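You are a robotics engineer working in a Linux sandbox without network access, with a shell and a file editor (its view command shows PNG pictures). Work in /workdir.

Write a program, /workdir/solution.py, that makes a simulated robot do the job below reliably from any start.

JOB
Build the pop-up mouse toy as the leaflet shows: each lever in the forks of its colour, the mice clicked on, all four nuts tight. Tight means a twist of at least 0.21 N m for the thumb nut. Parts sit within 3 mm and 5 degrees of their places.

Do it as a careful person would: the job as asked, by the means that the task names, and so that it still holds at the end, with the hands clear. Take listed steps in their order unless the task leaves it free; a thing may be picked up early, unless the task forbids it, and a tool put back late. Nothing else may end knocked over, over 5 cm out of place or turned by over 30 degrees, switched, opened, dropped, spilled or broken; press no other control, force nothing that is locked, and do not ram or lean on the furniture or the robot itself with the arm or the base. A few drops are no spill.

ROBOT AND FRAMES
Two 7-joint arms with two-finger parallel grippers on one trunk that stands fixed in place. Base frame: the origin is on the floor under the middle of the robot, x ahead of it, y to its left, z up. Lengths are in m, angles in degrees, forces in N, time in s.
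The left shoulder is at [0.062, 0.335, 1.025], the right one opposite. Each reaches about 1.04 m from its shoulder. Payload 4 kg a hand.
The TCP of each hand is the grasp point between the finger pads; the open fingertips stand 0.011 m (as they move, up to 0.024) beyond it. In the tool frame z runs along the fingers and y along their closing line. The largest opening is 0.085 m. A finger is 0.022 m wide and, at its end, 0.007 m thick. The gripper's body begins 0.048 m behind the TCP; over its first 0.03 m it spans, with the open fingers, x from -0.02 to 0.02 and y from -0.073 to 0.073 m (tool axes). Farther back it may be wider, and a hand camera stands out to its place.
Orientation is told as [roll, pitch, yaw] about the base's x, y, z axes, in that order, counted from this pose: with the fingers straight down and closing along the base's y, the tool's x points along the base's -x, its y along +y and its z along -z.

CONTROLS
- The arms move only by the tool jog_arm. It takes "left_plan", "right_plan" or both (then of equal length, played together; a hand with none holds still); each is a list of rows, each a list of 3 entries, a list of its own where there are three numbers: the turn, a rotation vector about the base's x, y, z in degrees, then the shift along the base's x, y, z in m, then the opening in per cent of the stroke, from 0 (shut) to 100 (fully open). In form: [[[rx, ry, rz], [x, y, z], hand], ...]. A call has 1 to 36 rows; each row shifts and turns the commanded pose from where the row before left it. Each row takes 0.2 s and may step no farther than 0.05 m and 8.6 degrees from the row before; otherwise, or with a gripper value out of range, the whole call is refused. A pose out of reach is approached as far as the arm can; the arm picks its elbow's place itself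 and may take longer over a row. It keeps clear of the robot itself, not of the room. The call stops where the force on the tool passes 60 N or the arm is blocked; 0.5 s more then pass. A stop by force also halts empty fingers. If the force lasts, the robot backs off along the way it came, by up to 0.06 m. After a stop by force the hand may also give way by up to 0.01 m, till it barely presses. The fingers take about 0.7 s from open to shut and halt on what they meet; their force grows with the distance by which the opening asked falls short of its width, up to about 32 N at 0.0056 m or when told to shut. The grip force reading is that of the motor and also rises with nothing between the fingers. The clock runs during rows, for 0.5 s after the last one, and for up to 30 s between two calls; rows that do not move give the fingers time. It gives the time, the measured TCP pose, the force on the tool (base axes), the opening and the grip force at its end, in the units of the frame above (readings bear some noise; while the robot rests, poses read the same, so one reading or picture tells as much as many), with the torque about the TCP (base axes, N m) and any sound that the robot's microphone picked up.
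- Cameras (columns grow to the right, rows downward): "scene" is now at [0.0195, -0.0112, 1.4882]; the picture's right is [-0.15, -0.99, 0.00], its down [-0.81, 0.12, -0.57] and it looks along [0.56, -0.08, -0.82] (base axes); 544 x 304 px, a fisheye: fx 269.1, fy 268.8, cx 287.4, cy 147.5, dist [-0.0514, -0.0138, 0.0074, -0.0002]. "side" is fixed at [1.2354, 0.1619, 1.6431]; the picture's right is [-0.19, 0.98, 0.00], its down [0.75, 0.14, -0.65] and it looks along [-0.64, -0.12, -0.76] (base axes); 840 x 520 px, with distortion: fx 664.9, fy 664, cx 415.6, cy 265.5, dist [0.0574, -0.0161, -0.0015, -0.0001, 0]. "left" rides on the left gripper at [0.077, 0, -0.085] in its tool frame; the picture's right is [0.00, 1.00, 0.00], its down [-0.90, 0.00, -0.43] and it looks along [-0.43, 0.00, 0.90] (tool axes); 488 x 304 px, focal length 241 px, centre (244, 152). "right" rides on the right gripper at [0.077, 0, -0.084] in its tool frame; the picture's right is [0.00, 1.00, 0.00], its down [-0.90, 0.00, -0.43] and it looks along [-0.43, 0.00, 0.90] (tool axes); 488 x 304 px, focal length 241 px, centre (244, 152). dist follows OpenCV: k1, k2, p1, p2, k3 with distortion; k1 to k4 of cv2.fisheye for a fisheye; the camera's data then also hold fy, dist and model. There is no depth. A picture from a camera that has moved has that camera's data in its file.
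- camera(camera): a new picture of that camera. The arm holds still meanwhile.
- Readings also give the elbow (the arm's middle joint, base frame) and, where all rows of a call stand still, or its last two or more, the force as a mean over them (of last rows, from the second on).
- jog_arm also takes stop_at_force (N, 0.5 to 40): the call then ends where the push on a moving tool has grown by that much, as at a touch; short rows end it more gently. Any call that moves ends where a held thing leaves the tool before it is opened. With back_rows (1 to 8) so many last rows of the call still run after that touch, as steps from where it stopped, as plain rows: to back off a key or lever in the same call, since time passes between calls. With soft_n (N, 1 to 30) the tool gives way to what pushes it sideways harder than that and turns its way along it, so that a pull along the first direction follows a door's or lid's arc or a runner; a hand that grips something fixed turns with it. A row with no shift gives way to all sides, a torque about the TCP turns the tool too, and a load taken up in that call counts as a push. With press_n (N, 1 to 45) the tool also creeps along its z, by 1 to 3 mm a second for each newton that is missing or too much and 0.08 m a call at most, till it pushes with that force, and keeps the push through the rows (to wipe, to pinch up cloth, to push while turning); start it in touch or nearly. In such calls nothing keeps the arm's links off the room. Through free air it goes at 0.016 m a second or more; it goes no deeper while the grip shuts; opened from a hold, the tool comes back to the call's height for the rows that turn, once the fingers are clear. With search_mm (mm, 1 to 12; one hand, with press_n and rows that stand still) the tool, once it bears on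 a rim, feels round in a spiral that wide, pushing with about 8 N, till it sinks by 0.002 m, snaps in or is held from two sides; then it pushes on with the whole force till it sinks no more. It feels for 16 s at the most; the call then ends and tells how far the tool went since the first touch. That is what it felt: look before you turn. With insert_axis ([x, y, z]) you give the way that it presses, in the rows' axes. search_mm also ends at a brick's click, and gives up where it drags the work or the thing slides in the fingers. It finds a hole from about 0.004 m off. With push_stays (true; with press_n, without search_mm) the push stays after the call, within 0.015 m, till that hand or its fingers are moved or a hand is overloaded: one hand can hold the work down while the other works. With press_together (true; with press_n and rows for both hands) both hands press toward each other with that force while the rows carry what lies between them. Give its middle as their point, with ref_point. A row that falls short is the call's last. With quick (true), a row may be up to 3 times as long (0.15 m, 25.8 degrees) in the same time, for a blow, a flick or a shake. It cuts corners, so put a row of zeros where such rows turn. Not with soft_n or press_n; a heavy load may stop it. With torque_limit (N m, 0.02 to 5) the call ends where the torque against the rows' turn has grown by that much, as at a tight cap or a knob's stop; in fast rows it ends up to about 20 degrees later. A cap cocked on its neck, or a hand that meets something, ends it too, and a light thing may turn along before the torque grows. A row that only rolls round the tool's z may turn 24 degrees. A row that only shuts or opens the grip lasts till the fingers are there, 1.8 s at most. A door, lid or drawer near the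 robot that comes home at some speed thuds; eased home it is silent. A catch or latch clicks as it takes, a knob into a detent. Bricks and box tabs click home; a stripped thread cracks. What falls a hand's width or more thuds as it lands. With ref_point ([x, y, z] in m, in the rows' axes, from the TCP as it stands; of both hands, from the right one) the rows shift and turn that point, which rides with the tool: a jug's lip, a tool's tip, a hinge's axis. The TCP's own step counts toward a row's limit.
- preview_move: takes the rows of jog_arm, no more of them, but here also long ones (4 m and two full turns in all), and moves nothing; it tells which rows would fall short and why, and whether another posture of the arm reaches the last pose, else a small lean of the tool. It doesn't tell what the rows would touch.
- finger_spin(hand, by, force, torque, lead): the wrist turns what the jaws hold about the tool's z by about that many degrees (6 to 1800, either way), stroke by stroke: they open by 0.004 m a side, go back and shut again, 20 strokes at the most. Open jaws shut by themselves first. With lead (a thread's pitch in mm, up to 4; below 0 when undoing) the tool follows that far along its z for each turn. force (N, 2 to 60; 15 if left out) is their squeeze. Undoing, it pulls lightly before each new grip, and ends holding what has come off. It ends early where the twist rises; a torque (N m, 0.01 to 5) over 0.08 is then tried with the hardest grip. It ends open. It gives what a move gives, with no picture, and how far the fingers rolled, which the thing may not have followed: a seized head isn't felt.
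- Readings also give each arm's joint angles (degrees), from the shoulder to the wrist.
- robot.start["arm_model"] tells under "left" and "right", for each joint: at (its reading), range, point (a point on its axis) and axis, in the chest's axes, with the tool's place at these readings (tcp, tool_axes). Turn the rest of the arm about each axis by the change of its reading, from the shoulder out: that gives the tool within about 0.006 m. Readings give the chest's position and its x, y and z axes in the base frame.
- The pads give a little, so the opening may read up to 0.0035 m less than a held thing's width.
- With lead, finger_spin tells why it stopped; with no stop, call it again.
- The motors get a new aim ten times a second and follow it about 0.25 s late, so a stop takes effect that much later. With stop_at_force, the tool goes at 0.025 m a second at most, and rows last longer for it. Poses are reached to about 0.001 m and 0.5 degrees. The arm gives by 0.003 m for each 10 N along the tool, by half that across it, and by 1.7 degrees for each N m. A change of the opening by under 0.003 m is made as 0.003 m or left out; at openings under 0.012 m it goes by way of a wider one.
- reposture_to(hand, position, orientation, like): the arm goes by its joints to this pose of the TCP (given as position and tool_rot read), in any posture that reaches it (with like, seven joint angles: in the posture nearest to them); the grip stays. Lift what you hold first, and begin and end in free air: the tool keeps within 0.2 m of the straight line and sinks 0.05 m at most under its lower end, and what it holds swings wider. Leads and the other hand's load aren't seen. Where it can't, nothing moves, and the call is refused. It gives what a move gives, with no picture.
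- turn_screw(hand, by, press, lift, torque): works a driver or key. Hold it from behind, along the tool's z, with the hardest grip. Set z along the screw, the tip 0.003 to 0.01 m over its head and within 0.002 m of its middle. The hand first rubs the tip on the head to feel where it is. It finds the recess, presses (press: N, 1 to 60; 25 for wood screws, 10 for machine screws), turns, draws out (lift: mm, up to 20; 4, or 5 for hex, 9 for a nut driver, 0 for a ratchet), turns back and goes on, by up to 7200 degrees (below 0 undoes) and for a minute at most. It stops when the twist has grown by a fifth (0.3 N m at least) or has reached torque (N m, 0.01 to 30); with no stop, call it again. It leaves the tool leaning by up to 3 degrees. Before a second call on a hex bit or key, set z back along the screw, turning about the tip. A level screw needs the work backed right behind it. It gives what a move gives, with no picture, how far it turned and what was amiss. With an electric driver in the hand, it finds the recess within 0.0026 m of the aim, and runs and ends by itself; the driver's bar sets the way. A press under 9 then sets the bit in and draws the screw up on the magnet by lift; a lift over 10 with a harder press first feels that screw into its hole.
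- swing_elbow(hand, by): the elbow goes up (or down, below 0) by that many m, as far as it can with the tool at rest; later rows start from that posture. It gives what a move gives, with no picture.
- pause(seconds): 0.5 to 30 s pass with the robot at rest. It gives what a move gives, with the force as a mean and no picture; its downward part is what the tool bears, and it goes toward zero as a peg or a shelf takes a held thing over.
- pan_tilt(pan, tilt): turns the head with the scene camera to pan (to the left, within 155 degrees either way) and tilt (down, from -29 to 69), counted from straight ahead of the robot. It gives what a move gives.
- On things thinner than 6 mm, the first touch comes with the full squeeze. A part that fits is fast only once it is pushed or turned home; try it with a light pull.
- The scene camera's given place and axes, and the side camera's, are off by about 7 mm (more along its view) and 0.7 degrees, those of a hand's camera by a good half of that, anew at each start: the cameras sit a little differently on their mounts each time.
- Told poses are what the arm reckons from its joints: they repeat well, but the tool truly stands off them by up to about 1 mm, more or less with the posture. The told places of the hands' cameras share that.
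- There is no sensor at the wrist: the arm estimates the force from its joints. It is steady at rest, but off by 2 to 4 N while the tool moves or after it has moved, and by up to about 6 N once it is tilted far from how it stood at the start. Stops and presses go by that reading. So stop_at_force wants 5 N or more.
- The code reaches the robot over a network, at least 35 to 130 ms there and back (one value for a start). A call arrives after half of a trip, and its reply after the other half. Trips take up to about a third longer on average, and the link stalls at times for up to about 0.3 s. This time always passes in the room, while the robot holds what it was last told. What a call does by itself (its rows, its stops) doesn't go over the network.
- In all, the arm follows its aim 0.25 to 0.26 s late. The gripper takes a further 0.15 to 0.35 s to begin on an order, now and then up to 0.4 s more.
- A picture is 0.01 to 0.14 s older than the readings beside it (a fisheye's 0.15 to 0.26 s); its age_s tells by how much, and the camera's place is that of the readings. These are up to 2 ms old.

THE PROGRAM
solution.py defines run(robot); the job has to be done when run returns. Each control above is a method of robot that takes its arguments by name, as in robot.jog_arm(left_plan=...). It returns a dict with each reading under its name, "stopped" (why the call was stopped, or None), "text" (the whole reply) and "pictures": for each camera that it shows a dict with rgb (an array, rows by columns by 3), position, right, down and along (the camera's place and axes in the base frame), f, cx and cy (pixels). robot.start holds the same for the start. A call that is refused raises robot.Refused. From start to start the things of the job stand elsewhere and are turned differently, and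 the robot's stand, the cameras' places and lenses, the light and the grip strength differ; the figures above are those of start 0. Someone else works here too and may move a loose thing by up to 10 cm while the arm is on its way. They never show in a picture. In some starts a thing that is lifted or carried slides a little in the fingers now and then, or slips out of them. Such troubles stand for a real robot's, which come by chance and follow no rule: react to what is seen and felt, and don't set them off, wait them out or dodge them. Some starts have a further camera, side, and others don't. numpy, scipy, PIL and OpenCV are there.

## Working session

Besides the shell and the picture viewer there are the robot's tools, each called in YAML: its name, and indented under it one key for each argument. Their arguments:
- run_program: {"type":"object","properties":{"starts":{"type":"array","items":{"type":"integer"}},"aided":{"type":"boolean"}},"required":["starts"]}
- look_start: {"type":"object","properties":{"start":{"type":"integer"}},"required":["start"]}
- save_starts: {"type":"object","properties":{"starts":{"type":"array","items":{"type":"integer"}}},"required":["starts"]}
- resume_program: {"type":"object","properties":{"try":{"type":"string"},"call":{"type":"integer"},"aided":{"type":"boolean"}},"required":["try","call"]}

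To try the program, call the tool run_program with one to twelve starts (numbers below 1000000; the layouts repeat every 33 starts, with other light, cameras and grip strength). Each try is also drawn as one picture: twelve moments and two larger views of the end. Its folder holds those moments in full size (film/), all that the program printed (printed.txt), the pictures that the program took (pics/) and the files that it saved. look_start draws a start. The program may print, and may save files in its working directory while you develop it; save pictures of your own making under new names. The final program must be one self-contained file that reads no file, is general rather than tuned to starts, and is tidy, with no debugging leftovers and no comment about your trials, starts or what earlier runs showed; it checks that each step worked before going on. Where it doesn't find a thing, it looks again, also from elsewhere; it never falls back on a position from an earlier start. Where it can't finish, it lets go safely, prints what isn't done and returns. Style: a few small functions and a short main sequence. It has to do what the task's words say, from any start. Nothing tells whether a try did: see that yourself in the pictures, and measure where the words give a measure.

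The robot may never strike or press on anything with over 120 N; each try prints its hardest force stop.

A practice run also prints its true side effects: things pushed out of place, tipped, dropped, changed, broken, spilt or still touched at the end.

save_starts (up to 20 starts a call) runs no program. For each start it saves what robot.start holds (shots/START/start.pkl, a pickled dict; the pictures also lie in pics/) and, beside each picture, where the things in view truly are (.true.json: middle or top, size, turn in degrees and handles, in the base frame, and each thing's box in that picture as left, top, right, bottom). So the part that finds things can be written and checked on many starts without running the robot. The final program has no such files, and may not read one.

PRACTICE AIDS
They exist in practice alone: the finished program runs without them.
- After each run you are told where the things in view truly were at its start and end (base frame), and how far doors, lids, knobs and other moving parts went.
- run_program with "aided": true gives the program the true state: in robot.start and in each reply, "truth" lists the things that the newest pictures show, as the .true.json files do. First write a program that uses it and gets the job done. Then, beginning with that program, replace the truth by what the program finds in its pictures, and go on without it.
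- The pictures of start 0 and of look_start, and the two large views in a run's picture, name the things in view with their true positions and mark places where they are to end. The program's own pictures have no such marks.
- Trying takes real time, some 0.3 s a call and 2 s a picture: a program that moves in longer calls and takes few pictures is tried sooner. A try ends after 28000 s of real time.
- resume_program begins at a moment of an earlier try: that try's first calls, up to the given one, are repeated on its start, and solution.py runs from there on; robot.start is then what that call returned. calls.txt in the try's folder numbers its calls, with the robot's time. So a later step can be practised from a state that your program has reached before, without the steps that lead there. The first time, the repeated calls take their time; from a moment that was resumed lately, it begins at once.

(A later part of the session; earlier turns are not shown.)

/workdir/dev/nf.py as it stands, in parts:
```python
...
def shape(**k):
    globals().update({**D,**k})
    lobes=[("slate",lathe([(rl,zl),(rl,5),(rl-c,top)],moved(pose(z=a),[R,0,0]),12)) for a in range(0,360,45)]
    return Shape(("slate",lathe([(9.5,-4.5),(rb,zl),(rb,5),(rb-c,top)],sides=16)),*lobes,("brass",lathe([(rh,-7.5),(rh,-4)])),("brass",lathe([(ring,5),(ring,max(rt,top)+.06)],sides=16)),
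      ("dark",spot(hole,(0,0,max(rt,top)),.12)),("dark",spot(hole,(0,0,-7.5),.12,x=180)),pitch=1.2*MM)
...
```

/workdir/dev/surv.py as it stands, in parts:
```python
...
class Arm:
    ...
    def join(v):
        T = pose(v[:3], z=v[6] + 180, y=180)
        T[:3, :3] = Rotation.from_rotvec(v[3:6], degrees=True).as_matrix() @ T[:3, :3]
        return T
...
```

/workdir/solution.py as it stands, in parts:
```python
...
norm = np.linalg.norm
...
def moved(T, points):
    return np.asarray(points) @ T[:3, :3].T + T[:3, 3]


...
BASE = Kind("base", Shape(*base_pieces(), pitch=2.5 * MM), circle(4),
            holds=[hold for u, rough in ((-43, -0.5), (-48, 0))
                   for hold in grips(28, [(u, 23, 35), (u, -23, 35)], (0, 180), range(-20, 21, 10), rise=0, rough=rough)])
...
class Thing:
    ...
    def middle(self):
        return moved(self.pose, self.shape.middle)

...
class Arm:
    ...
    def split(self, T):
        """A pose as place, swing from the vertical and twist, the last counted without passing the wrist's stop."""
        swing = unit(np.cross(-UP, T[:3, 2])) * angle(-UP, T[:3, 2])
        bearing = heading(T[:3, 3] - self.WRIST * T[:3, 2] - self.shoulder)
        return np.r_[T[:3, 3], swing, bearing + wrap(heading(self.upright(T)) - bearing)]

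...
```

run_program:
  starts: [225,226,227,228,229,230]

```text
start 225: the program ran to its end; ended at 2301 s after 733 calls; force stops 0; side effects: none; picture: runs/036_start225/film.png
truly, at the start (base frame, m): toy base middle [0.705, -0.029, 0.795], turned -96.0 degrees; red paddle lever middle [0.704, 0.233, 0.78], turned -90.0 degrees; green paddle lever middle [0.774, 0.43, 0.767], turned -71.0 degrees; blue paddle lever middle [0.704, 0.169, 0.78], turned -90.0 degrees; white paddle lever middle [0.704, 0.297, 0.78], turned -90.0 degrees; wooden spacer middle [0.784, -0.195, 0.778], turned -4.0 degrees; wooden spacer middle [0.64, -0.313, 0.783], turned -90.0 degrees; wooden spacer middle [0.64, -0.377, 0.783], turned -90.0 degrees; wooden spacer middle [0.547, -0.387, 0.783], turned -166.0 degrees; cheese board middle [0.735, -0.345, 0.775], turned -90.0 degrees; mouse head middle [0.547, 0.38, 0.766], turned -62.0 degrees; mouse head middle [0.57, 0.297, 0.768], turned -90.0 degrees; mouse head middle [0.537, 0.083, 0.76], turned -113.0 degrees; mouse head middle [0.843, 0.077, 0.76], turned 116.0 degrees; thumb nut middle [0.586, -0.127, 0.757], turned 178.0 degrees; thumb nut middle [0.508, -0.05, 0.757], turned -157.0 degrees
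truly, at the end (base frame, m): toy base middle [0.622, -0.03, 0.795], turned -106.0 degrees; red paddle lever middle [0.608, 0.045, 0.795], turned -105.0 degrees; green paddle lever middle [0.596, 0.002, 0.795], turned -106.0 degrees; blue paddle lever middle [0.583, -0.042, 0.795], turned -107.0 degrees; white paddle lever middle [0.571, -0.087, 0.795], turned -107.0 degrees; wooden spacer middle [0.698, 0.058, 0.792], turned 35.0 degrees; wooden spacer middle [0.642, -0.143, 0.792], turned -49.0 degrees; wooden spacer middle [0.633, 0.076, 0.792], turned -99.0 degrees; wooden spacer middle [0.576, -0.124, 0.792], turned -166.0 degrees; cheese board middle [0.637, -0.034, 0.824], turned -106.0 degrees; mouse head middle [0.624, -0.103, 0.815], turned -107.0 degrees; mouse head middle [0.65, -0.013, 0.815], turned -105.0 degrees; mouse head middle [0.662, 0.03, 0.815], turned -106.0 degrees; mouse head middle [0.637, -0.059, 0.815], turned -109.0 degrees; thumb nut middle [0.633, 0.075, 0.835], turned 178.0 degrees; thumb nut middle [0.642, -0.143, 0.835], turned 150.0 degrees
Looking over the table again: the mouse is not where it was.
Looking over the table again: the mouse is not where it was.
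Looking over the table again: the nut is not where it was.
Looking over the table again: the base has moved.
The toy is built.

start 226: the program ran to its end; ended at 1706 s after 557 calls; force stops 0; side effects: none; picture: runs/036_start226/film.png
truly, at the start (base frame, m): toy base middle [0.667, 0.019, 0.795], turned -79.0 degrees; red paddle lever middle [0.704, 0.283, 0.78], turned -90.0 degrees; green paddle lever middle [0.601, 0.464, 0.767], turned -91.0 degrees; blue paddle lever middle [0.704, 0.219, 0.78], turned -90.0 degrees; white paddle lever middle [0.704, 0.347, 0.78], turned -90.0 degrees; wooden spacer middle [0.529, -0.06, 0.778], turned 128.0 degrees; wooden spacer middle [0.64, -0.263, 0.783], turned -90.0 degrees; wooden spacer middle [0.64, -0.327, 0.783], turned -90.0 degrees; wooden spacer middle [0.591, -0.4, 0.783], turned 37.0 degrees; cheese board middle [0.735, -0.295, 0.775], turned -90.0 degrees; mouse head middle [0.54, 0.264, 0.765], turned 115.0 degrees; mouse head middle [0.57, 0.347, 0.768], turned -90.0 degrees; mouse head middle [0.524, 0.099, 0.76], turned 175.0 degrees; mouse head middle [0.587, 0.41, 0.765], turned -22.0 degrees; thumb nut middle [0.565, -0.15, 0.76], turned 20.0 degrees; thumb nut middle [0.491, -0.27, 0.757], turned -21.0 degrees
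truly, at the end (base frame, m): toy base middle [0.63, 0.016, 0.795], turned -79.0 degrees; red paddle lever middle [0.584, 0.076, 0.795], turned -79.0 degrees; green paddle lever middle [0.593, 0.031, 0.795], turned -78.0 degrees; blue paddle lever middle [0.601, -0.013, 0.795], turned -79.0 degrees; white paddle lever middle [0.611, -0.059, 0.795], turned -78.0 degrees; wooden spacer middle [0.658, 0.128, 0.792], turned 153.0 degrees; wooden spacer middle [0.699, -0.075, 0.792], turned -70.0 degrees; wooden spacer middle [0.592, 0.115, 0.792], turned -79.0 degrees; wooden spacer middle [0.633, -0.089, 0.792], turned 64.0 degrees; cheese board middle [0.646, 0.019, 0.824], turned -78.0 degrees; mouse head middle [0.648, 0.042, 0.815], turned -78.0 degrees; mouse head middle [0.656, -0.002, 0.815], turned -79.0 degrees; mouse head middle [0.638, 0.087, 0.815], turned -78.0 degrees; mouse head middle [0.666, -0.047, 0.816], turned -77.0 degrees; thumb nut middle [0.592, 0.114, 0.835], turned -20.0 degrees; thumb nut middle [0.7, -0.076, 0.835], turned 27.0 degrees
The toy is built.

start 227: the program ran to its end; ended at 2236 s after 774 calls; force stops 0; side effects: none; picture: runs/036_start227/film.png
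truly, at the start (base frame, m): toy base middle [0.65, -0.04, 0.795], turned -90.0 degrees; red paddle lever middle [0.654, 0.233, 0.78], turned -90.0 degrees; green paddle lever middle [0.649, 0.43, 0.766], turned 91.0 degrees; blue paddle lever middle [0.565, 0.112, 0.768], turned 99.0 degrees; white paddle lever middle [0.654, 0.297, 0.78], turned -90.0 degrees; wooden spacer middle [0.79, -0.293, 0.778], turned 119.0 degrees; wooden spacer middle [0.59, -0.313, 0.783], turned -90.0 degrees; wooden spacer middle [0.59, -0.377, 0.783], turned -90.0 degrees; wooden spacer middle [0.49, -0.393, 0.783], turned -119.0 degrees; cheese board middle [0.685, -0.345, 0.775], turned -90.0 degrees; mouse head middle [0.667, 0.101, 0.76], turned -76.0 degrees; mouse head middle [0.52, 0.297, 0.768], turned -90.0 degrees; mouse head middle [0.663, 0.365, 0.765], turned 21.0 degrees; mouse head middle [0.491, 0.188, 0.765], turned -140.0 degrees; thumb nut middle [0.532, -0.057, 0.757], turned 119.0 degrees; thumb nut middle [0.474, -0.176, 0.757], turned 130.0 degrees
truly, at the end (base frame, m): toy base middle [0.65, -0.038, 0.795], turned -91.0 degrees; red paddle lever middle [0.617, 0.031, 0.795], turned -90.0 degrees; green paddle lever middle [0.617, -0.015, 0.795], turned -90.0 degrees; blue paddle lever middle [0.617, -0.062, 0.795], turned -90.0 degrees; white paddle lever middle [0.616, -0.107, 0.795], turned -90.0 degrees; wooden spacer middle [0.701, 0.065, 0.792], turned 162.0 degrees; wooden spacer middle [0.699, -0.143, 0.792], turned -98.0 degrees; wooden spacer middle [0.633, 0.065, 0.792], turned -63.0 degrees; wooden spacer middle [0.632, -0.142, 0.792], turned -130.0 degrees; cheese board middle [0.666, -0.039, 0.824], turned -90.0 degrees; mouse head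 middle [0.673, 0.03, 0.815], turned -90.0 degrees; mouse head middle [0.673, -0.062, 0.814], turned -90.0 degrees; mouse head middle [0.672, -0.108, 0.815], turned -91.0 degrees; mouse head middle [0.673, -0.016, 0.815], turned -90.0 degrees; thumb nut middle [0.699, -0.143, 0.835], turned 179.0 degrees; thumb nut middle [0.633, 0.066, 0.835], turned 103.0 degrees
Looking over the table again: the fingers missed the mouse.
Looking over the table again: the mouse is not where it was.
Looking over the table again: stopped in row 6 (left hand): the held thing left the tool; the commanded pose is now the measured one.
Looking over the table again: the green lever was lost over its seat.
Looking over the table again: stopped in row 4 (left hand): the held thing left the tool; the commanded pose is now the measured one.
Looking over the table again: the mouse is not where it was.
The toy is built.

start 228: the program ran to its end; ended at 1741 s after 551 calls; force stops 0; side effects: none; picture: runs/036_start228/film.png
truly, at the start (base frame, m): toy base middle [0.75, -0.04, 0.795], turned -90.0 degrees; red paddle lever middle [0.754, 0.233, 0.78], turned -90.0 degrees; green paddle lever middle [0.771, 0.415, 0.767], turned -89.0 degrees; blue paddle lever middle [0.754, 0.169, 0.78], turned -90.0 degrees; white paddle lever middle [0.754, 0.297, 0.78], turned -90.0 degrees; wooden spacer middle [0.685, -0.224, 0.783], turned -55.0 degrees; wooden spacer middle [0.678, -0.313, 0.783], turned -87.0 degrees; wooden spacer middle [0.682, -0.377, 0.783], turned -87.0 degrees; wooden spacer middle [0.61, -0.27, 0.783], turned -63.0 degrees; cheese board middle [0.775, -0.34, 0.775], turned -87.0 degrees; mouse head middle [0.582, 0.372, 0.766], turned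 61.0 degrees; mouse head middle [0.62, 0.297, 0.768], turned -90.0 degrees; mouse head middle [0.534, 0.301, 0.76], turned 108.0 degrees; mouse head middle [0.555, 0.202, 0.764], turned -140.0 degrees; thumb nut middle [0.59, -0.08, 0.757], turned 104.0 degrees; thumb nut middle [0.552, -0.49, 0.76], turned -44.0 degrees
truly, at the end (base frame, m): toy base middle [0.655, -0.035, 0.795], turned -91.0 degrees; red paddle lever middle [0.623, 0.034, 0.795], turned -91.0 degrees; green paddle lever middle [0.622, -0.012, 0.795], turned -91.0 degrees; blue paddle lever middle [0.621, -0.058, 0.795], turned -92.0 degrees; white paddle lever middle [0.62, -0.104, 0.795], turned -91.0 degrees; wooden spacer middle [0.706, 0.068, 0.792], turned 5.0 degrees; wooden spacer middle [0.638, 0.069, 0.792], turned -37.0 degrees; wooden spacer middle [0.635, -0.139, 0.792], turned -81.0 degrees; wooden spacer middle [0.704, -0.139, 0.792], turned -98.0 degrees; cheese board middle [0.671, -0.036, 0.824], turned -91.0 degrees; mouse head middle [0.676, -0.105, 0.815], turned -92.0 degrees; mouse head middle [0.678, -0.013, 0.815], turned -91.0 degrees; mouse head middle [0.677, -0.06, 0.815], turned -92.0 degrees; mouse head middle [0.679, 0.033, 0.814], turned -91.0 degrees; thumb nut middle [0.707, 0.068, 0.835], turned 58.0 degrees; thumb nut middle [0.704, -0.14, 0.835], turned -31.0 degrees
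The toy is built.

start 229: the program ran to its end; ended at 1654 s after 518 calls; force stops 0; side effects: none; picture: runs/036_start229/film.png
truly, at the start (base frame, m): toy base middle [0.752, 0.065, 0.795], turned -92.0 degrees; red paddle lever middle [0.754, 0.333, 0.78], turned -90.0 degrees; green paddle lever middle [0.701, 0.505, 0.777], turned 175.0 degrees; blue paddle lever middle [0.754, 0.269, 0.78], turned -90.0 degrees; white paddle lever middle [0.754, 0.397, 0.78], turned -90.0 degrees; wooden spacer middle [0.871, -0.06, 0.778], turned -166.0 degrees; wooden spacer middle [0.69, -0.213, 0.783], turned -90.0 degrees; wooden spacer middle [0.69, -0.277, 0.783], turned -90.0 degrees; wooden spacer middle [0.639, -0.209, 0.783], turned 57.0 degrees; cheese board middle [0.785, -0.245, 0.775], turned -90.0 degrees; mouse head middle [0.582, 0.297, 0.765], turned -37.0 degrees; mouse head middle [0.62, 0.397, 0.768], turned -90.0 degrees; mouse head middle [0.642, 0.263, 0.765], turned 68.0 degrees; mouse head middle [0.568, 0.168, 0.76], turned 165.0 degrees; thumb nut middle [0.648, -0.135, 0.762], turned -145.0 degrees; thumb nut middle [0.552, -0.126, 0.76], turned -65.0 degrees
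truly, at the end (base frame, m): toy base middle [0.641, 0.063, 0.795], turned -93.0 degrees; red paddle lever middle [0.611, 0.134, 0.795], turned -94.0 degrees; green paddle lever middle [0.608, 0.087, 0.795], turned -93.0 degrees; blue paddle lever middle [0.606, 0.041, 0.795], turned -93.0 degrees; white paddle lever middle [0.603, -0.004, 0.795], turned -93.0 degrees; wooden spacer middle [0.696, 0.164, 0.792], turned 168.0 degrees; wooden spacer middle [0.686, -0.044, 0.792], turned -55.0 degrees; wooden spacer middle [0.617, -0.039, 0.792], turned -85.0 degrees; wooden spacer middle [0.628, 0.168, 0.792], turned 63.0 degrees; cheese board middle [0.658, 0.062, 0.824], turned -93.0 degrees; mouse head middle [0.664, 0.084, 0.814], turned -94.0 degrees; mouse head middle [0.659, -0.006, 0.815], turned -93.0 degrees; mouse head middle [0.667, 0.131, 0.814], turned -95.0 degrees; mouse head middle [0.662, 0.038, 0.814], turned -93.0 degrees; thumb nut middle [0.697, 0.164, 0.835], turned -91.0 degrees; thumb nut middle [0.686, -0.043, 0.835], turned -32.0 degrees
The toy is built.

start 230: the program ran to its end; ended at 1871 s after 594 calls; force stops 0; side effects: none; picture: runs/036_start230/film.png
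truly, at the start (base frame, m): toy base middle [0.729, 0.072, 0.795], turned -104.0 degrees; red paddle lever middle [0.754, 0.333, 0.78], turned -90.0 degrees; green paddle lever middle [0.795, 0.512, 0.776], turned 24.0 degrees; blue paddle lever middle [0.754, 0.269, 0.78], turned -90.0 degrees; white paddle lever middle [0.754, 0.397, 0.78], turned -90.0 degrees; wooden spacer middle [0.879, 0.004, 0.778], turned 167.0 degrees; wooden spacer middle [0.693, -0.214, 0.783], turned -90.0 degrees; wooden spacer middle [0.694, -0.278, 0.783], turned -90.0 degrees; wooden spacer middle [0.688, -0.166, 0.783], turned 66.0 degrees; cheese board middle [0.789, -0.246, 0.775], turned -90.0 degrees; mouse head middle [0.584, 0.546, 0.76], turned -36.0 degrees; mouse head middle [0.62, 0.397, 0.768], turned -90.0 degrees; mouse head middle [0.572, 0.156, 0.76], turned -170.0 degrees; mouse head middle [0.567, 0.051, 0.761], turned -121.0 degrees; thumb nut middle [0.598, -0.286, 0.762], turned -41.0 degrees; thumb nut middle [0.558, -0.195, 0.76], turned 138.0 degrees
truly, at the end (base frame, m): toy base middle [0.661, 0.072, 0.795], turned -105.0 degrees; red paddle lever middle [0.646, 0.148, 0.795], turned -105.0 degrees; green paddle lever middle [0.635, 0.103, 0.795], turned -106.0 degrees; blue paddle lever middle [0.622, 0.059, 0.795], turned -106.0 degrees; white paddle lever middle [0.61, 0.014, 0.795], turned -105.0 degrees; wooden spacer middle [0.736, 0.159, 0.792], turned 138.0 degrees; wooden spacer middle [0.671, 0.178, 0.792], turned -84.0 degrees; wooden spacer middle [0.616, -0.023, 0.792], turned -96.0 degrees; wooden spacer middle [0.682, -0.041, 0.792], turned 172.0 degrees; cheese board middle [0.676, 0.068, 0.824], turned -105.0 degrees; mouse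 head middle [0.664, 0.0, 0.814], turned -106.0 degrees; mouse head middle [0.676, 0.044, 0.815], turned -107.0 degrees; mouse head middle [0.7, 0.134, 0.814], turned -105.0 degrees; mouse head middle [0.689, 0.088, 0.815], turned -106.0 degrees; thumb nut middle [0.671, 0.177, 0.835], turned -58.0 degrees; thumb nut middle [0.616, -0.024, 0.835], turned -92.0 degrees
Looking over the table again: stopped in row 23 (left hand): the held thing left the tool; the commanded pose is now the measured one.
Looking over the table again: the nut is not where it was.
The toy is built.
```

View /workdir/runs/036_start225/film.png

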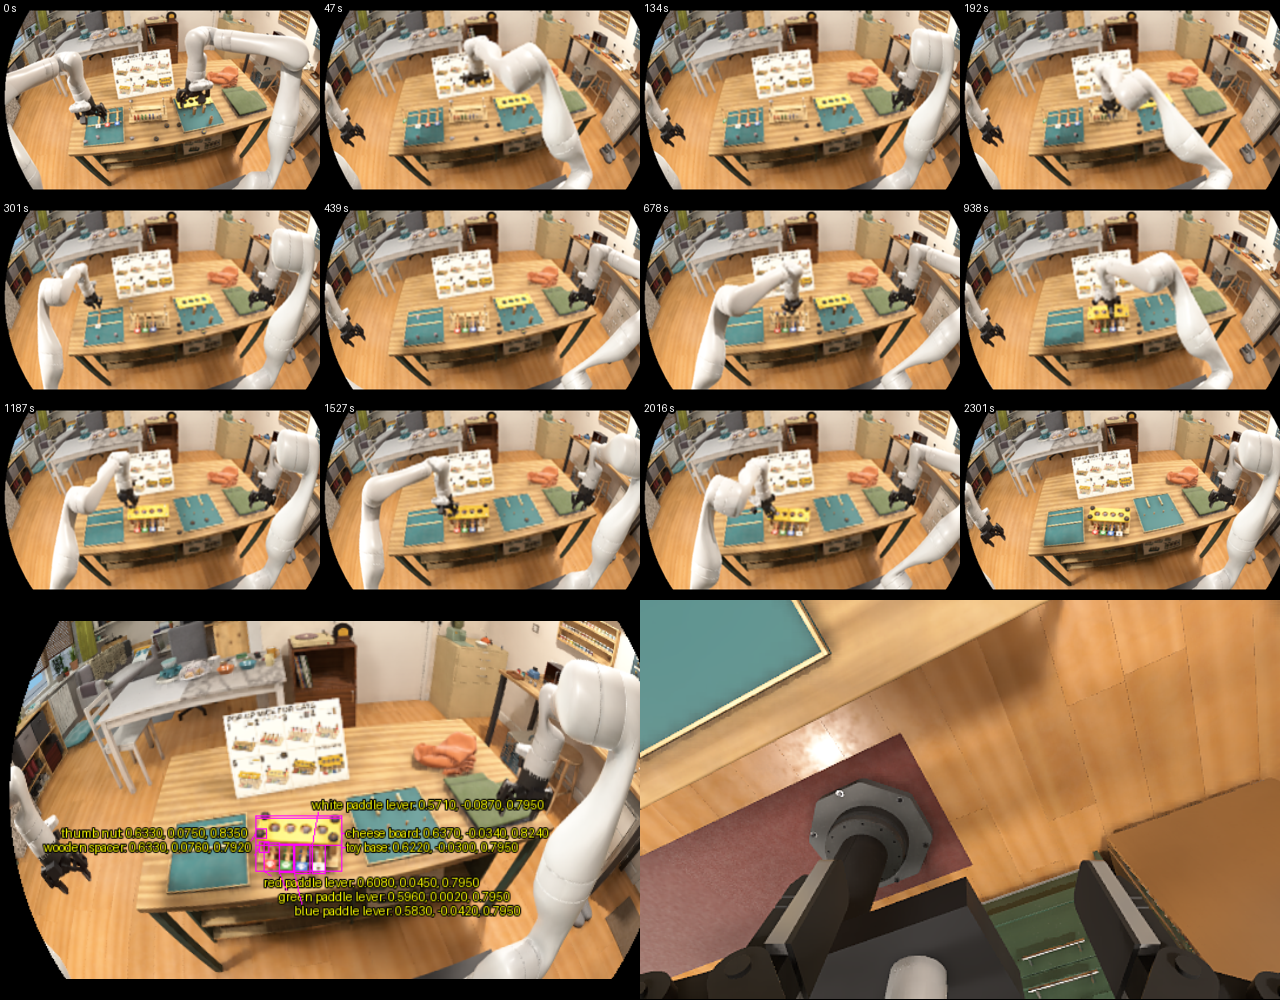

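View /workdir/runs/036_start227/film.png

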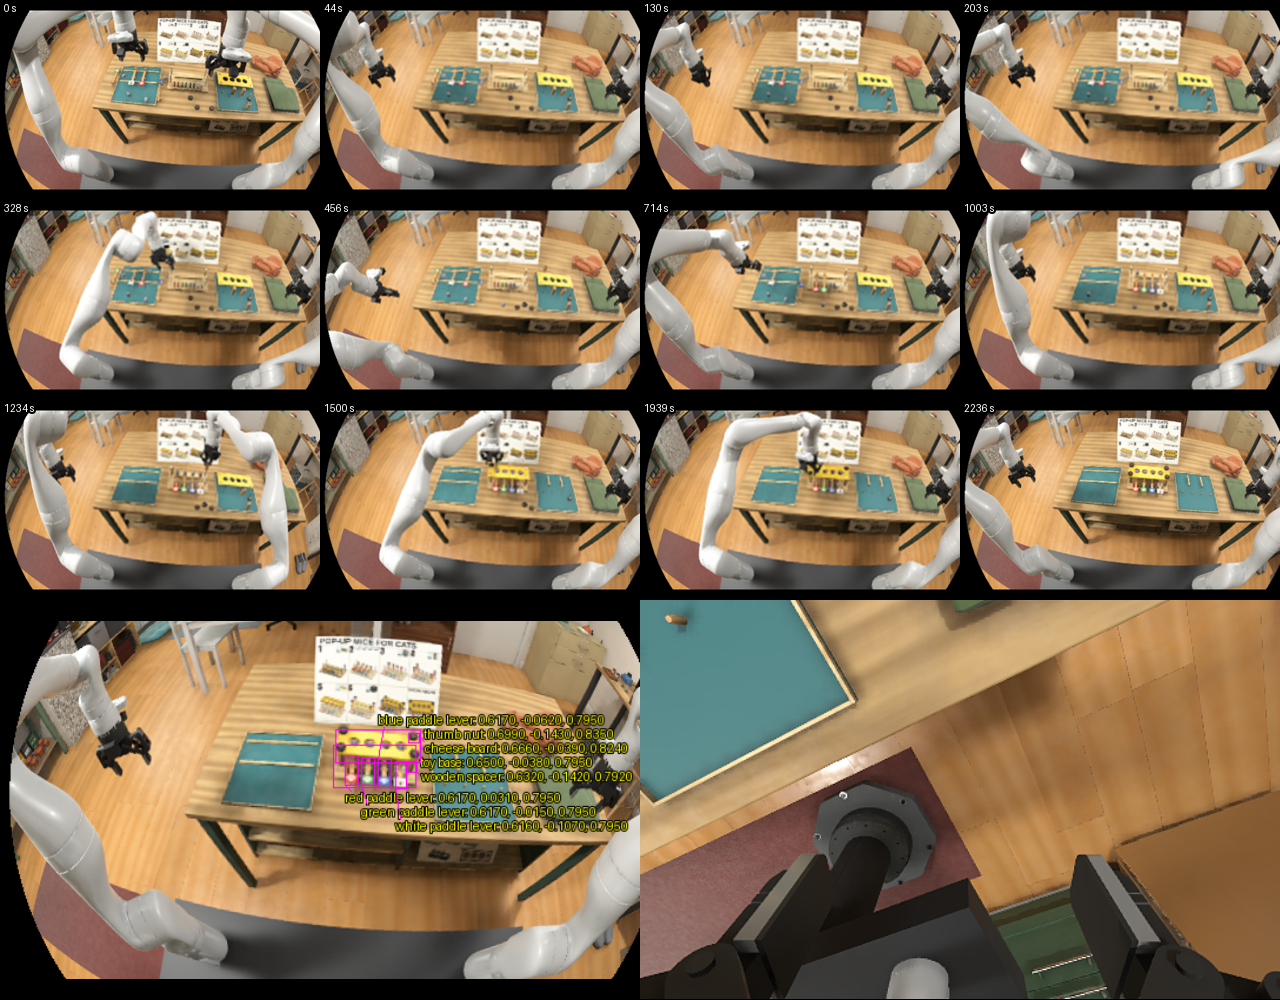

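```bash
cd /workdir && cmp solution.py /tmp/final_036.py && echo "final in place"; ls runs | tail -8; head -5 runs/036_start225/calls.txt | cut -c1-200; for s in 225 226 227 228 229 230; do echo $s $(grep -c finger_spin runs/036_start$s/calls.txt); done; grep finger_spin runs/036_start225/calls.txt | cut -c1-250
```

```text
final in place
035_start244
035_start248
036_start225
036_start226
036_start227
036_start228
036_start229
036_start230
1 1.2 s jog_arm
2 1.9 s jog_arm
3 9.9 s reposture_to
4 11.0 s jog_arm
5 11.8 s jog_arm
225 16
226 12
227 12
228 12
229 12
230 12
516 1062.2 s finger_spin
517 1122.3 s finger_spin
519 1186.8 s finger_spin
535 1280.9 s finger_spin
536 1341.6 s finger_spin
538 1408.2 s finger_spin
564 1527.1 s finger_spin
565 1587.1 s finger_spin
566 1661.2 s finger_spin
621 1784.6 s finger_spin
688 1949.0 s finger_spin
689 2016.1 s finger_spin
719 2133.9 s finger_spin
720 2206.4 s finger_spin
721 2271.2 s finger_spin
723 2284.4 s finger_spin
```

run_program:
  starts: [231,232,233,234,235,236]

```text
start 231: the program ran to its end; ended at 1908 s after 640 calls; force stops 0; side effects: none; picture: runs/037_start231/film.png
truly, at the start (base frame, m): toy base middle [0.7, 0.004, 0.795], turned -87.0 degrees; red paddle lever middle [0.704, 0.283, 0.78], turned -90.0 degrees; green paddle lever middle [0.743, 0.46, 0.776], turned -33.0 degrees; blue paddle lever middle [0.704, 0.219, 0.78], turned -90.0 degrees; white paddle lever middle [0.704, 0.347, 0.78], turned -90.0 degrees; wooden spacer middle [0.611, -0.499, 0.778], turned -15.0 degrees; wooden spacer middle [0.64, -0.263, 0.783], turned -90.0 degrees; wooden spacer middle [0.64, -0.327, 0.783], turned -90.0 degrees; wooden spacer middle [0.505, -0.015, 0.778], turned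 -124.0 degrees; cheese board middle [0.735, -0.295, 0.775], turned -90.0 degrees; mouse head middle [0.597, 0.251, 0.766], turned -108.0 degrees; mouse head middle [0.57, 0.347, 0.768], turned -90.0 degrees; mouse head middle [0.482, 0.368, 0.76], turned -138.0 degrees; mouse head middle [0.622, 0.526, 0.76], turned 87.0 degrees; thumb nut middle [0.563, -0.302, 0.762], turned -141.0 degrees; thumb nut middle [0.561, -0.074, 0.757], turned 21.0 degrees
truly, at the end (base frame, m): toy base middle [0.654, 0.004, 0.795], turned -89.0 degrees; red paddle lever middle [0.62, 0.072, 0.795], turned -89.0 degrees; green paddle lever middle [0.62, 0.027, 0.795], turned -90.0 degrees; blue paddle lever middle [0.62, -0.02, 0.795], turned -89.0 degrees; white paddle lever middle [0.622, -0.065, 0.795], turned -90.0 degrees; wooden spacer middle [0.637, -0.1, 0.792], turned -12.0 degrees; wooden spacer middle [0.705, -0.099, 0.792], turned -36.0 degrees; wooden spacer middle [0.635, 0.109, 0.792], turned -109.0 degrees; wooden spacer middle [0.703, 0.109, 0.792], turned 143.0 degrees; cheese board middle [0.67, 0.004, 0.824], turned -89.0 degrees; mouse head middle [0.676, 0.073, 0.814], turned -89.0 degrees; mouse head middle [0.676, 0.027, 0.814], turned -88.0 degrees; mouse head middle [0.676, -0.019, 0.814], turned -88.0 degrees; mouse head middle [0.678, -0.065, 0.815], turned -90.0 degrees; thumb nut middle [0.635, 0.108, 0.835], turned -89.0 degrees; thumb nut middle [0.706, -0.099, 0.835], turned 75.0 degrees
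Looking over the table again: stopped in row 6 (left hand): the held thing left the tool; the commanded pose is now the measured one.
Looking over the table again: stopped in row 4 (left hand): the held thing left the tool; the commanded pose is now the measured one.
The toy is built.

start 232: the program ran to its end; ended at 2044 s after 705 calls; force stops 0; side effects: none; picture: runs/037_start232/film.png
truly, at the start (base frame, m): toy base middle [0.759, 0.074, 0.795], turned -99.0 degrees; red paddle lever middle [0.754, 0.333, 0.78], turned -90.0 degrees; green paddle lever middle [0.738, 0.522, 0.773], turned 118.0 degrees; blue paddle lever middle [0.754, 0.269, 0.78], turned -90.0 degrees; white paddle lever middle [0.754, 0.397, 0.78], turned -90.0 degrees; wooden spacer middle [0.546, -0.065, 0.759], turned 23.0 degrees; wooden spacer middle [0.69, -0.213, 0.783], turned -90.0 degrees; wooden spacer middle [0.69, -0.277, 0.783], turned -90.0 degrees; wooden spacer middle [0.542, -0.189, 0.778], turned 16.0 degrees; cheese board middle [0.785, -0.245, 0.775], turned -90.0 degrees; mouse head middle [0.617, 0.475, 0.765], turned -146.0 degrees; mouse head middle [0.62, 0.397, 0.768], turned -90.0 degrees; mouse head middle [0.546, 0.321, 0.76], turned -120.0 degrees; mouse head middle [0.587, 0.196, 0.761], turned 106.0 degrees; thumb nut middle [0.565, 0.047, 0.757], turned -77.0 degrees; thumb nut middle [0.615, -0.027, 0.757], turned -178.0 degrees
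truly, at the end (base frame, m): toy base middle [0.657, 0.074, 0.795], turned -101.0 degrees; red paddle lever middle [0.638, 0.148, 0.795], turned -101.0 degrees; green paddle lever middle [0.629, 0.103, 0.795], turned -102.0 degrees; blue paddle lever middle [0.62, 0.058, 0.795], turned -101.0 degrees; white paddle lever middle [0.611, 0.014, 0.795], turned -102.0 degrees; wooden spacer middle [0.727, 0.166, 0.792], turned -2.0 degrees; wooden spacer middle [0.686, -0.038, 0.792], turned -5.0 degrees; wooden spacer middle [0.618, -0.025, 0.792], turned -47.0 degrees; wooden spacer middle [0.66, 0.18, 0.792], turned 11.0 degrees; cheese board middle [0.672, 0.071, 0.824], turned -101.0 degrees; mouse head middle [0.665, 0.002, 0.814], turned -101.0 degrees; mouse head middle [0.675, 0.047, 0.815], turned -100.0 degrees; mouse head middle [0.683, 0.091, 0.815], turned -101.0 degrees; mouse head middle [0.692, 0.137, 0.815], turned -101.0 degrees; thumb nut middle [0.727, 0.166, 0.835], turned -117.0 degrees; thumb nut middle [0.66, 0.179, 0.835], turned -116.0 degrees
Looking over the table again: the nut is not where it was.
Looking over the table again: stopped in row 6 (left hand): the held thing left the tool; the commanded pose is now the measured one.
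Looking over the table again: the fingers missed the mouse.
The toy is built.

start 233: the program ran to its end; ended at 1782 s after 545 calls; force stops 0; side effects: none; picture: runs/037_start233/film.png
truly, at the start (base frame, m): toy base middle [0.57, 0.102, 0.795], turned -93.0 degrees; red paddle lever middle [0.604, 0.383, 0.78], turned -90.0 degrees; green paddle lever middle [0.531, 0.522, 0.777], turned 76.0 degrees; blue paddle lever middle [0.604, 0.319, 0.78], turned -90.0 degrees; white paddle lever middle [0.604, 0.447, 0.78], turned -90.0 degrees; wooden spacer middle [0.474, -0.288, 0.783], turned 46.0 degrees; wooden spacer middle [0.54, -0.163, 0.783], turned -90.0 degrees; wooden spacer middle [0.54, -0.227, 0.783], turned -90.0 degrees; wooden spacer middle [0.551, -0.123, 0.783], turned 66.0 degrees; cheese board middle [0.635, -0.195, 0.775], turned -90.0 degrees; mouse head middle [0.63, 0.615, 0.76], turned 92.0 degrees; mouse head middle [0.47, 0.447, 0.768], turned -90.0 degrees; mouse head middle [0.418, 0.17, 0.76], turned -142.0 degrees; mouse head middle [0.386, 0.487, 0.761], turned 21.0 degrees; thumb nut middle [0.741, -0.069, 0.757], turned -65.0 degrees; thumb nut middle [0.429, -0.208, 0.763], turned 52.0 degrees
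truly, at the end (base frame, m): toy base middle [0.569, 0.103, 0.795], turned -94.0 degrees; red paddle lever middle [0.539, 0.174, 0.795], turned -94.0 degrees; green paddle lever middle [0.537, 0.128, 0.795], turned -95.0 degrees; blue paddle lever middle [0.534, 0.083, 0.795], turned -94.0 degrees; white paddle lever middle [0.531, 0.037, 0.795], turned -94.0 degrees; wooden spacer middle [0.544, 0.001, 0.792], turned 49.0 degrees; wooden spacer middle [0.612, -0.004, 0.792], turned 5.0 degrees; wooden spacer middle [0.558, 0.208, 0.792], turned -106.0 degrees; wooden spacer middle [0.626, 0.204, 0.792], turned 49.0 degrees; cheese board middle [0.586, 0.102, 0.824], turned -94.0 degrees; mouse head middle [0.587, 0.033, 0.814], turned -94.0 degrees; mouse head middle [0.593, 0.123, 0.815], turned -94.0 degrees; mouse head middle [0.595, 0.17, 0.814], turned -94.0 degrees; mouse head middle [0.59, 0.079, 0.815], turned -94.0 degrees; thumb nut middle [0.626, 0.204, 0.835], turned -24.0 degrees; thumb nut middle [0.612, -0.004, 0.835], turned -9.0 degrees
Looking over the table again: stopped in row 14 (right hand): the held thing left the tool; the commanded pose is now the measured one.
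The toy is built.

start 234: the program ran to its end; ended at 1639 s after 523 calls; force stops 0; side effects: none; picture: runs/037_start234/film.png
truly, at the start (base frame, m): toy base middle [0.597, -0.049, 0.795], turned -89.0 degrees; red paddle lever middle [0.604, 0.233, 0.78], turned -90.0 degrees; green paddle lever middle [0.465, 0.439, 0.766], turned 113.0 degrees; blue paddle lever middle [0.604, 0.169, 0.78], turned -90.0 degrees; white paddle lever middle [0.604, 0.297, 0.78], turned -90.0 degrees; wooden spacer middle [0.395, -0.279, 0.778], turned -22.0 degrees; wooden spacer middle [0.54, -0.313, 0.783], turned -90.0 degrees; wooden spacer middle [0.54, -0.377, 0.783], turned -90.0 degrees; wooden spacer middle [0.415, -0.502, 0.778], turned 77.0 degrees; cheese board middle [0.635, -0.345, 0.775], turned -90.0 degrees; mouse head middle [0.503, 0.154, 0.766], turned 63.0 degrees; mouse head middle [0.47, 0.297, 0.768], turned -90.0 degrees; mouse head middle [0.399, 0.292, 0.76], turned -126.0 degrees; mouse head middle [0.739, 0.066, 0.76], turned 43.0 degrees; thumb nut middle [0.466, -0.161, 0.757], turned 120.0 degrees; thumb nut middle [0.714, -0.16, 0.757], turned 158.0 degrees
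truly, at the end (base frame, m): toy base middle [0.597, -0.049, 0.795], turned -90.0 degrees; red paddle lever middle [0.564, 0.021, 0.795], turned -90.0 degrees; green paddle lever middle [0.564, -0.026, 0.795], turned -90.0 degrees; blue paddle lever middle [0.563, -0.072, 0.795], turned -90.0 degrees; white paddle lever middle [0.562, -0.118, 0.795], turned -90.0 degrees; wooden spacer middle [0.58, 0.056, 0.792], turned 41.0 degrees; wooden spacer middle [0.648, 0.055, 0.792], turned -83.0 degrees; wooden spacer middle [0.647, -0.153, 0.792], turned -99.0 degrees; wooden spacer middle [0.578, -0.153, 0.792], turned 62.0 degrees; cheese board middle [0.613, -0.05, 0.824], turned -91.0 degrees; mouse head middle [0.62, -0.027, 0.815], turned -90.0 degrees; mouse head middle [0.619, -0.072, 0.814], turned -91.0 degrees; mouse head middle [0.618, -0.118, 0.814], turned -89.0 degrees; mouse head middle [0.62, 0.021, 0.814], turned -90.0 degrees; thumb nut middle [0.58, 0.055, 0.835], turned -119.0 degrees; thumb nut middle [0.648, 0.055, 0.835], turned 178.0 degrees
Looking over the table again: the fingers missed the mouse.
The toy is built.

start 235: the program ran to its end; ended at 1800 s after 569 calls; force stops 0; side effects: none; picture: runs/037_start235/film.png
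truly, at the start (base frame, m): toy base middle [0.611, 0.067, 0.795], turned -100.0 degrees; red paddle lever middle [0.604, 0.333, 0.78], turned -90.0 degrees; green paddle lever middle [0.604, 0.461, 0.78], turned -90.0 degrees; blue paddle lever middle [0.536, 0.258, 0.779], turned -73.0 degrees; white paddle lever middle [0.604, 0.397, 0.78], turned -90.0 degrees; wooden spacer middle [0.514, -0.125, 0.783], turned -95.0 degrees; wooden spacer middle [0.54, -0.213, 0.783], turned -90.0 degrees; wooden spacer middle [0.54, -0.277, 0.783], turned -90.0 degrees; wooden spacer middle [0.472, -0.33, 0.783], turned 40.0 degrees; cheese board middle [0.635, -0.245, 0.775], turned -90.0 degrees; mouse head middle [0.533, 0.572, 0.76], turned 66.0 degrees; mouse head middle [0.47, 0.397, 0.768], turned -90.0 degrees; mouse head middle [0.719, 0.548, 0.76], turned 49.0 degrees; mouse head middle [0.424, 0.563, 0.76], turned 109.0 degrees; thumb nut middle [0.463, -0.237, 0.762], turned 142.0 degrees; thumb nut middle [0.427, -0.096, 0.76], turned -18.0 degrees
truly, at the end (base frame, m): toy base middle [0.61, 0.069, 0.795], turned -100.0 degrees; red paddle lever middle [0.588, 0.142, 0.795], turned -100.0 degrees; green paddle lever middle [0.581, 0.097, 0.795], turned -100.0 degrees; blue paddle lever middle [0.573, 0.052, 0.795], turned -100.0 degrees; white paddle lever middle [0.565, 0.007, 0.795], turned -100.0 degrees; wooden spacer middle [0.677, 0.163, 0.792], turned -16.0 degrees; wooden spacer middle [0.641, -0.042, 0.792], turned -1.0 degrees; wooden spacer middle [0.609, 0.174, 0.792], turned -94.0 degrees; wooden spacer middle [0.575, -0.03, 0.792], turned 42.0 degrees; cheese board middle [0.625, 0.066, 0.824], turned -100.0 degrees; mouse head middle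 [0.628, 0.043, 0.815], turned -100.0 degrees; mouse head middle [0.643, 0.132, 0.815], turned -100.0 degrees; mouse head middle [0.636, 0.088, 0.815], turned -100.0 degrees; mouse head middle [0.62, -0.003, 0.815], turned -100.0 degrees; thumb nut middle [0.61, 0.174, 0.835], turned 140.0 degrees; thumb nut middle [0.642, -0.042, 0.835], turned -113.0 degrees
Looking over the table again: stopped in row 5 (left hand): the held thing left the tool; the commanded pose is now the measured one.
Looking over the table again: the fingers missed the blue lever.
The toy is built.

start 236: the program ran to its end; ended at 1681 s after 474 calls; force stops 0; side effects: none; picture: runs/037_start236/film.png
truly, at the start (base frame, m): toy base middle [0.631, -0.044, 0.795], turned -90.0 degrees; red paddle lever middle [0.654, 0.233, 0.78], turned -90.0 degrees; green paddle lever middle [0.577, 0.42, 0.775], turned -9.0 degrees; blue paddle lever middle [0.654, 0.169, 0.78], turned -90.0 degrees; white paddle lever middle [0.654, 0.297, 0.78], turned -90.0 degrees; wooden spacer middle [0.766, -0.16, 0.778], turned 124.0 degrees; wooden spacer middle [0.59, -0.313, 0.783], turned -90.0 degrees; wooden spacer middle [0.59, -0.377, 0.783], turned -90.0 degrees; wooden spacer middle [0.586, -0.532, 0.778], turned 136.0 degrees; cheese board middle [0.685, -0.345, 0.775], turned -90.0 degrees; mouse head middle [0.767, 0.454, 0.76], turned -158.0 degrees; mouse head middle [0.52, 0.297, 0.768], turned -90.0 degrees; mouse head middle [0.436, 0.316, 0.76], turned -144.0 degrees; mouse head middle [0.773, 0.084, 0.761], turned 68.0 degrees; thumb nut middle [0.548, -0.311, 0.762], turned 61.0 degrees; thumb nut middle [0.764, -0.086, 0.757], turned 170.0 degrees
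truly, at the end (base frame, m): toy base middle [0.629, -0.045, 0.795], turned -91.0 degrees; red paddle lever middle [0.597, 0.025, 0.795], turned -91.0 degrees; green paddle lever middle [0.596, -0.021, 0.795], turned -91.0 degrees; blue paddle lever middle [0.595, -0.066, 0.795], turned -92.0 degrees; white paddle lever middle [0.593, -0.113, 0.795], turned -92.0 degrees; wooden spacer middle [0.682, 0.059, 0.792], turned 178.0 degrees; wooden spacer middle [0.676, -0.149, 0.792], turned -111.0 degrees; wooden spacer middle [0.613, 0.06, 0.792], turned -39.0 degrees; wooden spacer middle [0.609, -0.148, 0.792], turned 120.0 degrees; cheese board middle [0.644, -0.045, 0.824], turned -91.0 degrees; mouse head middle [0.649, -0.114, 0.814], turned -92.0 degrees; mouse head middle [0.652, -0.022, 0.815], turned -92.0 degrees; mouse head middle [0.651, -0.069, 0.815], turned -90.0 degrees; mouse head middle [0.653, 0.024, 0.815], turned -92.0 degrees; thumb nut middle [0.609, -0.148, 0.835], turned 13.0 degrees; thumb nut middle [0.681, 0.058, 0.835], turned 134.0 degrees
The toy is built.
```

```bash
cd /workdir && export OMP_NUM_THREADS=1 OPENBLAS_NUM_THREADS=1 && cat > /tmp/chk.py <<'E'
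import sys; sys.path.insert(0,'/workdir'); sys.dont_write_bytecode=True
import numpy as np, solution as S
# base; 4 levers; 4 spacers; board; 4 mice; 2 nuts  (mm, mm, deg)
D={
225:"622 -30 -106|608 45 -105;596 2 -106;583 -42 -107;571 -87 -107|698 58;642 -143;633 76;576 -124|637 -34 -106|624 -103 -107;650 -13 -105;662 30 -106;637 -59 -109|633 75;642 -143",
226:"630 16 -79|584 76 -79;593 31 -78;601 -13 -79;611 -59 -78|658 128;699 -75;592 115;633 -89|646 19 -78|648 42 -78;656 -2 -79;638 87 -78;666 -47 -77|592 114;700 -76",
227:"650 -38 -91|617 31 -90;617 -15 -90;617 -62 -90;616 -107 -90|701 65;699 -143;633 65;632 -142|666 -39 -90|673 30 -90;673 -62 -90;672 -108 -91;673 -16 -90|699 -143;633 66",
228:"655 -35 -91|623 34 -91;622 -12 -91;621 -58 -92;620 -104 -91|706 68;638 69;635 -139;704 -139|671 -36 -91|676 -105 -92;678 -13 -91;677 -60 -92;679 33 -91|707 68;704 -140",
229:"641 63 -93|611 134 -94;608 87 -93;606 41 -93;603 -4 -93|696 164;686 -44;617 -39;628 168|658 62 -93|664 84 -94;659 -6 -93;667 131 -95;662 38 -93|697 164;686 -43",
230:"661 72 -105|646 148 -105;635 103 -106;622 59 -106;610 14 -105|736 159;671 178;616 -23;682 -41|676 68 -105|664 0 -106;676 44 -107;700 134 -105;689 88 -106|671 177;616 -24",
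231:"654 4 -89|620 72 -89;620 27 -90;620 -20 -89;622 -65 -90|637 -100;705 -99;635 109;703 109|670 4 -89|676 73 -89;676 27 -88;676 -19 -88;678 -65 -90|635 108;706 -99",
232:"657 74 -101|638 148 -101;629 103 -102;620 58 -101;611 14 -102|727 166;686 -38;618 -25;660 180|672 71 -101|665 2 -101;675 47 -100;683 91 -101;692 137 -101|727 166;660 179",
233:"569 103 -94|539 174 -94;537 128 -95;534 83 -94;531 37 -94|544 1;612 -4;558 208;626 204|586 102 -94|587 33 -94;593 123 -94;595 170 -94;590 79 -94|626 204;612 -4",
234:"597 -49 -90|564 21 -90;564 -26 -90;563 -72 -90;562 -118 -90|580 56;648 55;647 -153;578 -153|613 -50 -91|620 -27 -90;619 -72 -91;618 -118 -89;620 21 -90|580 55;648 55",
235:"610 69 -100|588 142 -100;581 97 -100;573 52 -100;565 7 -100|677 163;641 -42;609 174;575 -30|625 66 -100|628 43 -100;643 132 -100;636 88 -100;620 -3 -100|610 174;642 -42",
236:"629 -45 -91|597 25 -91;596 -21 -91;595 -66 -92;593 -113 -92|682 59;676 -149;613 60;609 -148|644 -45 -91|649 -114 -92;652 -22 -92;651 -69 -90;653 24 -92|609 -148;681 58"}
bm=S.BASE.shape.middle[:2]*1000
nom={}
for s in S.SEATS:
    k='lever' if s.kind in S.LEVERS else s.kind.name
    nom.setdefault(k,[]).append(S.moved(s.pose,s.kind.shape.middle)[:2]*1000-bm)
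for k,v in nom.items(): print(k,np.round(v,1).tolist())
for st,t in D.items():
    g=[[list(map(float,p.split())) for p in x.split(';')] for x in t.split('|')]
    b=g[0][0]; a=np.radians(b[2]+90); R=np.array([[np.cos(a),np.sin(a)],[-np.sin(a),np.cos(a)]]); out=[]
    for k,ps in zip(('lever','spacer','board','mouse','nut'),g[1:]):
        L=[R@(np.array(p[:2])-b[:2]) for p in ps]
        e=max(np.linalg.norm(l-nom[k][i]) if k=='lever' else min(np.linalg.norm(l-n) for n in nom[k]) for i,l in enumerate(L))
        y=max(abs(p[2]-b[2]) for p in ps) if len(ps[0])==3 else 0
        out.append(f'{k} {e:.1f}mm {y:.0f}deg')
    print(st,' | '.join(out))
E
python /tmp/chk.py
python - <<'E'
import glob
from PIL import Image, ImageDraw
runs=sorted(glob.glob('/workdir/runs/03[67]_start*'))
W,H=488,304
im=Image.new('RGB',(W*3,H*4)); im2=Image.new('RGB',(W*3,H*4))
for i,r in enumerate(runs):
    p=sorted(glob.glob(r+'/pics/*.png'))[-1]
    a=Image.open(p).convert('RGB').resize((W,H)); ImageDraw.Draw(a).text((4,4),r[-3:]+' '+p.split('/')[-1],fill='red'); im.paste(a,(i%3*W,i//3*H))
    if i==0: print(sorted(x.split('/')[-1] for x in glob.glob(r+'/film/*')))
im.save('/tmp/ends.png')
E
cmp solution.py /tmp/final_036.py && echo final; grep -n '#' solution.py | grep -v '^\S*# ----' | cut -c1-200
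```

```text
lever [[-34.0, 69.0], [-34.0, 23.0], [-34.0, -23.0], [-34.0, -69.0]]
mouse [[22.0, 69.0], [22.0, 23.0], [22.0, -23.0], [22.0, -69.0]]
spacer [[50.0, 104.0], [50.0, -104.0], [-18.0, 104.0], [-18.0, -104.0]]
board [[16.0, 0.0]]
nut [[50.0, 104.0], [50.0, -104.0], [-18.0, 104.0], [-18.0, -104.0]]
225 lever 0.8mm 1deg | spacer 2.0mm 0deg | board 0.6mm 0deg | mouse 1.1mm 3deg | nut 1.0mm 0deg
226 lever 1.4mm 1deg | spacer 1.6mm 0deg | board 0.3mm 1deg | mouse 1.3mm 2deg | nut 1.2mm 0deg
227 lever 2.1mm 1deg | spacer 1.8mm 0deg | board 0.7mm 1deg | mouse 1.5mm 1deg | nut 0.9mm 0deg
228 lever 1.0mm 1deg | spacer 1.2mm 0deg | board 0.7mm 0deg | mouse 1.7mm 1deg | nut 0.8mm 0deg
229 lever 0.8mm 1deg | spacer 1.1mm 0deg | board 1.0mm 0deg | mouse 1.1mm 2deg | nut 0.7mm 0deg
230 lever 0.9mm 1deg | spacer 1.1mm 0deg | board 0.5mm 0deg | mouse 1.1mm 2deg | nut 0.7mm 0deg
231 lever 1.3mm 1deg | spacer 1.6mm 0deg | board 0.3mm 0deg | mouse 1.3mm 1deg | nut 0.9mm 0deg
232 lever 1.4mm 1deg | spacer 1.5mm 0deg | board 0.7mm 0deg | mouse 1.4mm 1deg | nut 1.2mm 0deg
233 lever 0.9mm 1deg | spacer 0.8mm 0deg | board 1.0mm 0deg | mouse 1.5mm 0deg | nut 0.8mm 0deg
234 lever 1.4mm 0deg | spacer 1.4mm 0deg | board 1.0mm 1deg | mouse 1.4mm 1deg | nut 1.0mm 0deg
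235 lever 1.0mm 0deg | spacer 1.4mm 0deg | board 0.8mm 0deg | mouse 1.3mm 0deg | nut 0.8mm 0deg
236 lever 1.5mm 1deg | spacer 1.5mm 0deg | board 1.0mm 0deg | mouse 0.9mm 1deg | nut 0.7mm 0deg
['00_0s.png', '01_47s.png', '02_134s.png', '03_192s.png', '04_301s.png', '05_439s.png', '06_678s.png', '07_938s.png', '08_1187s.png', '09_1527s.png', '10_2016s.png', '11_2301s.png']
final
302:        self.sketch, self.body, self.room = sketch or shape, body or shape, room or shape  # to search by, to rest on, to keep off
336:WEBS = [(u, v, 5) for v in (-23, 23, -69, 69) for u in (-31.5, 31.5)]  # between a big hole and a long edge
348:POSTURES = {MOUSE: (STANDING, ON_FLANK, ON_NOSE), NUT: (STANDING, LEANING, ON_EDGE, ON_HEAD)}  # only a close look tells them apart
362:        self.fast = False  # clicked on or screwed tight
405:        self.hover = self.entry + (0.026 if kind is NUT else 0.012)  # from where the camera sees part and seat at once
420:# Hue (degrees), saturation and brightness of each colour.
456:        self.shade = 0.5 if frame[2, 3] < TABLE + 0.3 else 1  # a hand close by takes light away
492:            s = s * np.minimum(v / 0.3, 1) if name == "slate" else s  # what is nearly black takes on any tint
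820:    OVERHEAD = TABLE + 0.11  # nothing but the leaflet stands this high
821:    GIVE = 0.3 * MM  # sideways, for each newton
1017:        self.slide = np.zeros(3)  # how far the base has yet to be drawn
1018:        self.stuck = 0  # how often the next part was not to be had; each time the fingers make do with less room
1019:        self.shunned = []  # tool poses at which something went wrong
1020:        self.mirages = []  # places at which a close look found nothing
1021:        self.losses = {}  # where a part of each kind last left the fingers
1079:        base, = next(filter(None, (find(kind, 1, self.leaflet + fitted) for kind in self.guises)), [self.base])  # a fallen board may hide it
1093:        if any(t.kind is BOARD and not upset(t) for t in self.loose):  # then it hides none of the toy
1199:            racks = [rack] if goals else [rack, rack @ pose(mm(48, 0, 0), y=45) @ pose(mm(-48, 0, 0))]  # let go aslant, it tips flat
1305:        waist = pose(moved(T, mm(0, 0, 5.5)), z=heading(T[:3, 2]), y=part.tilt)  # set down 25 degrees short of upright, it rights itself
1308:        return [(T @ turn, T @ turn) for turn in circle(45, start=22.5)]  # gripped so, it comes to stand on two lobes
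1348:    if kind in LEVERS:  # one view tells little about their slope
1403:    if held.score < {NUT: 0.47, MOUSE: 0.27}.get(part.kind, 0.38):  # a mouse loses its colours in the hand's shadow
1546:TORQUE = 0.36  # N m, for the nuts
```

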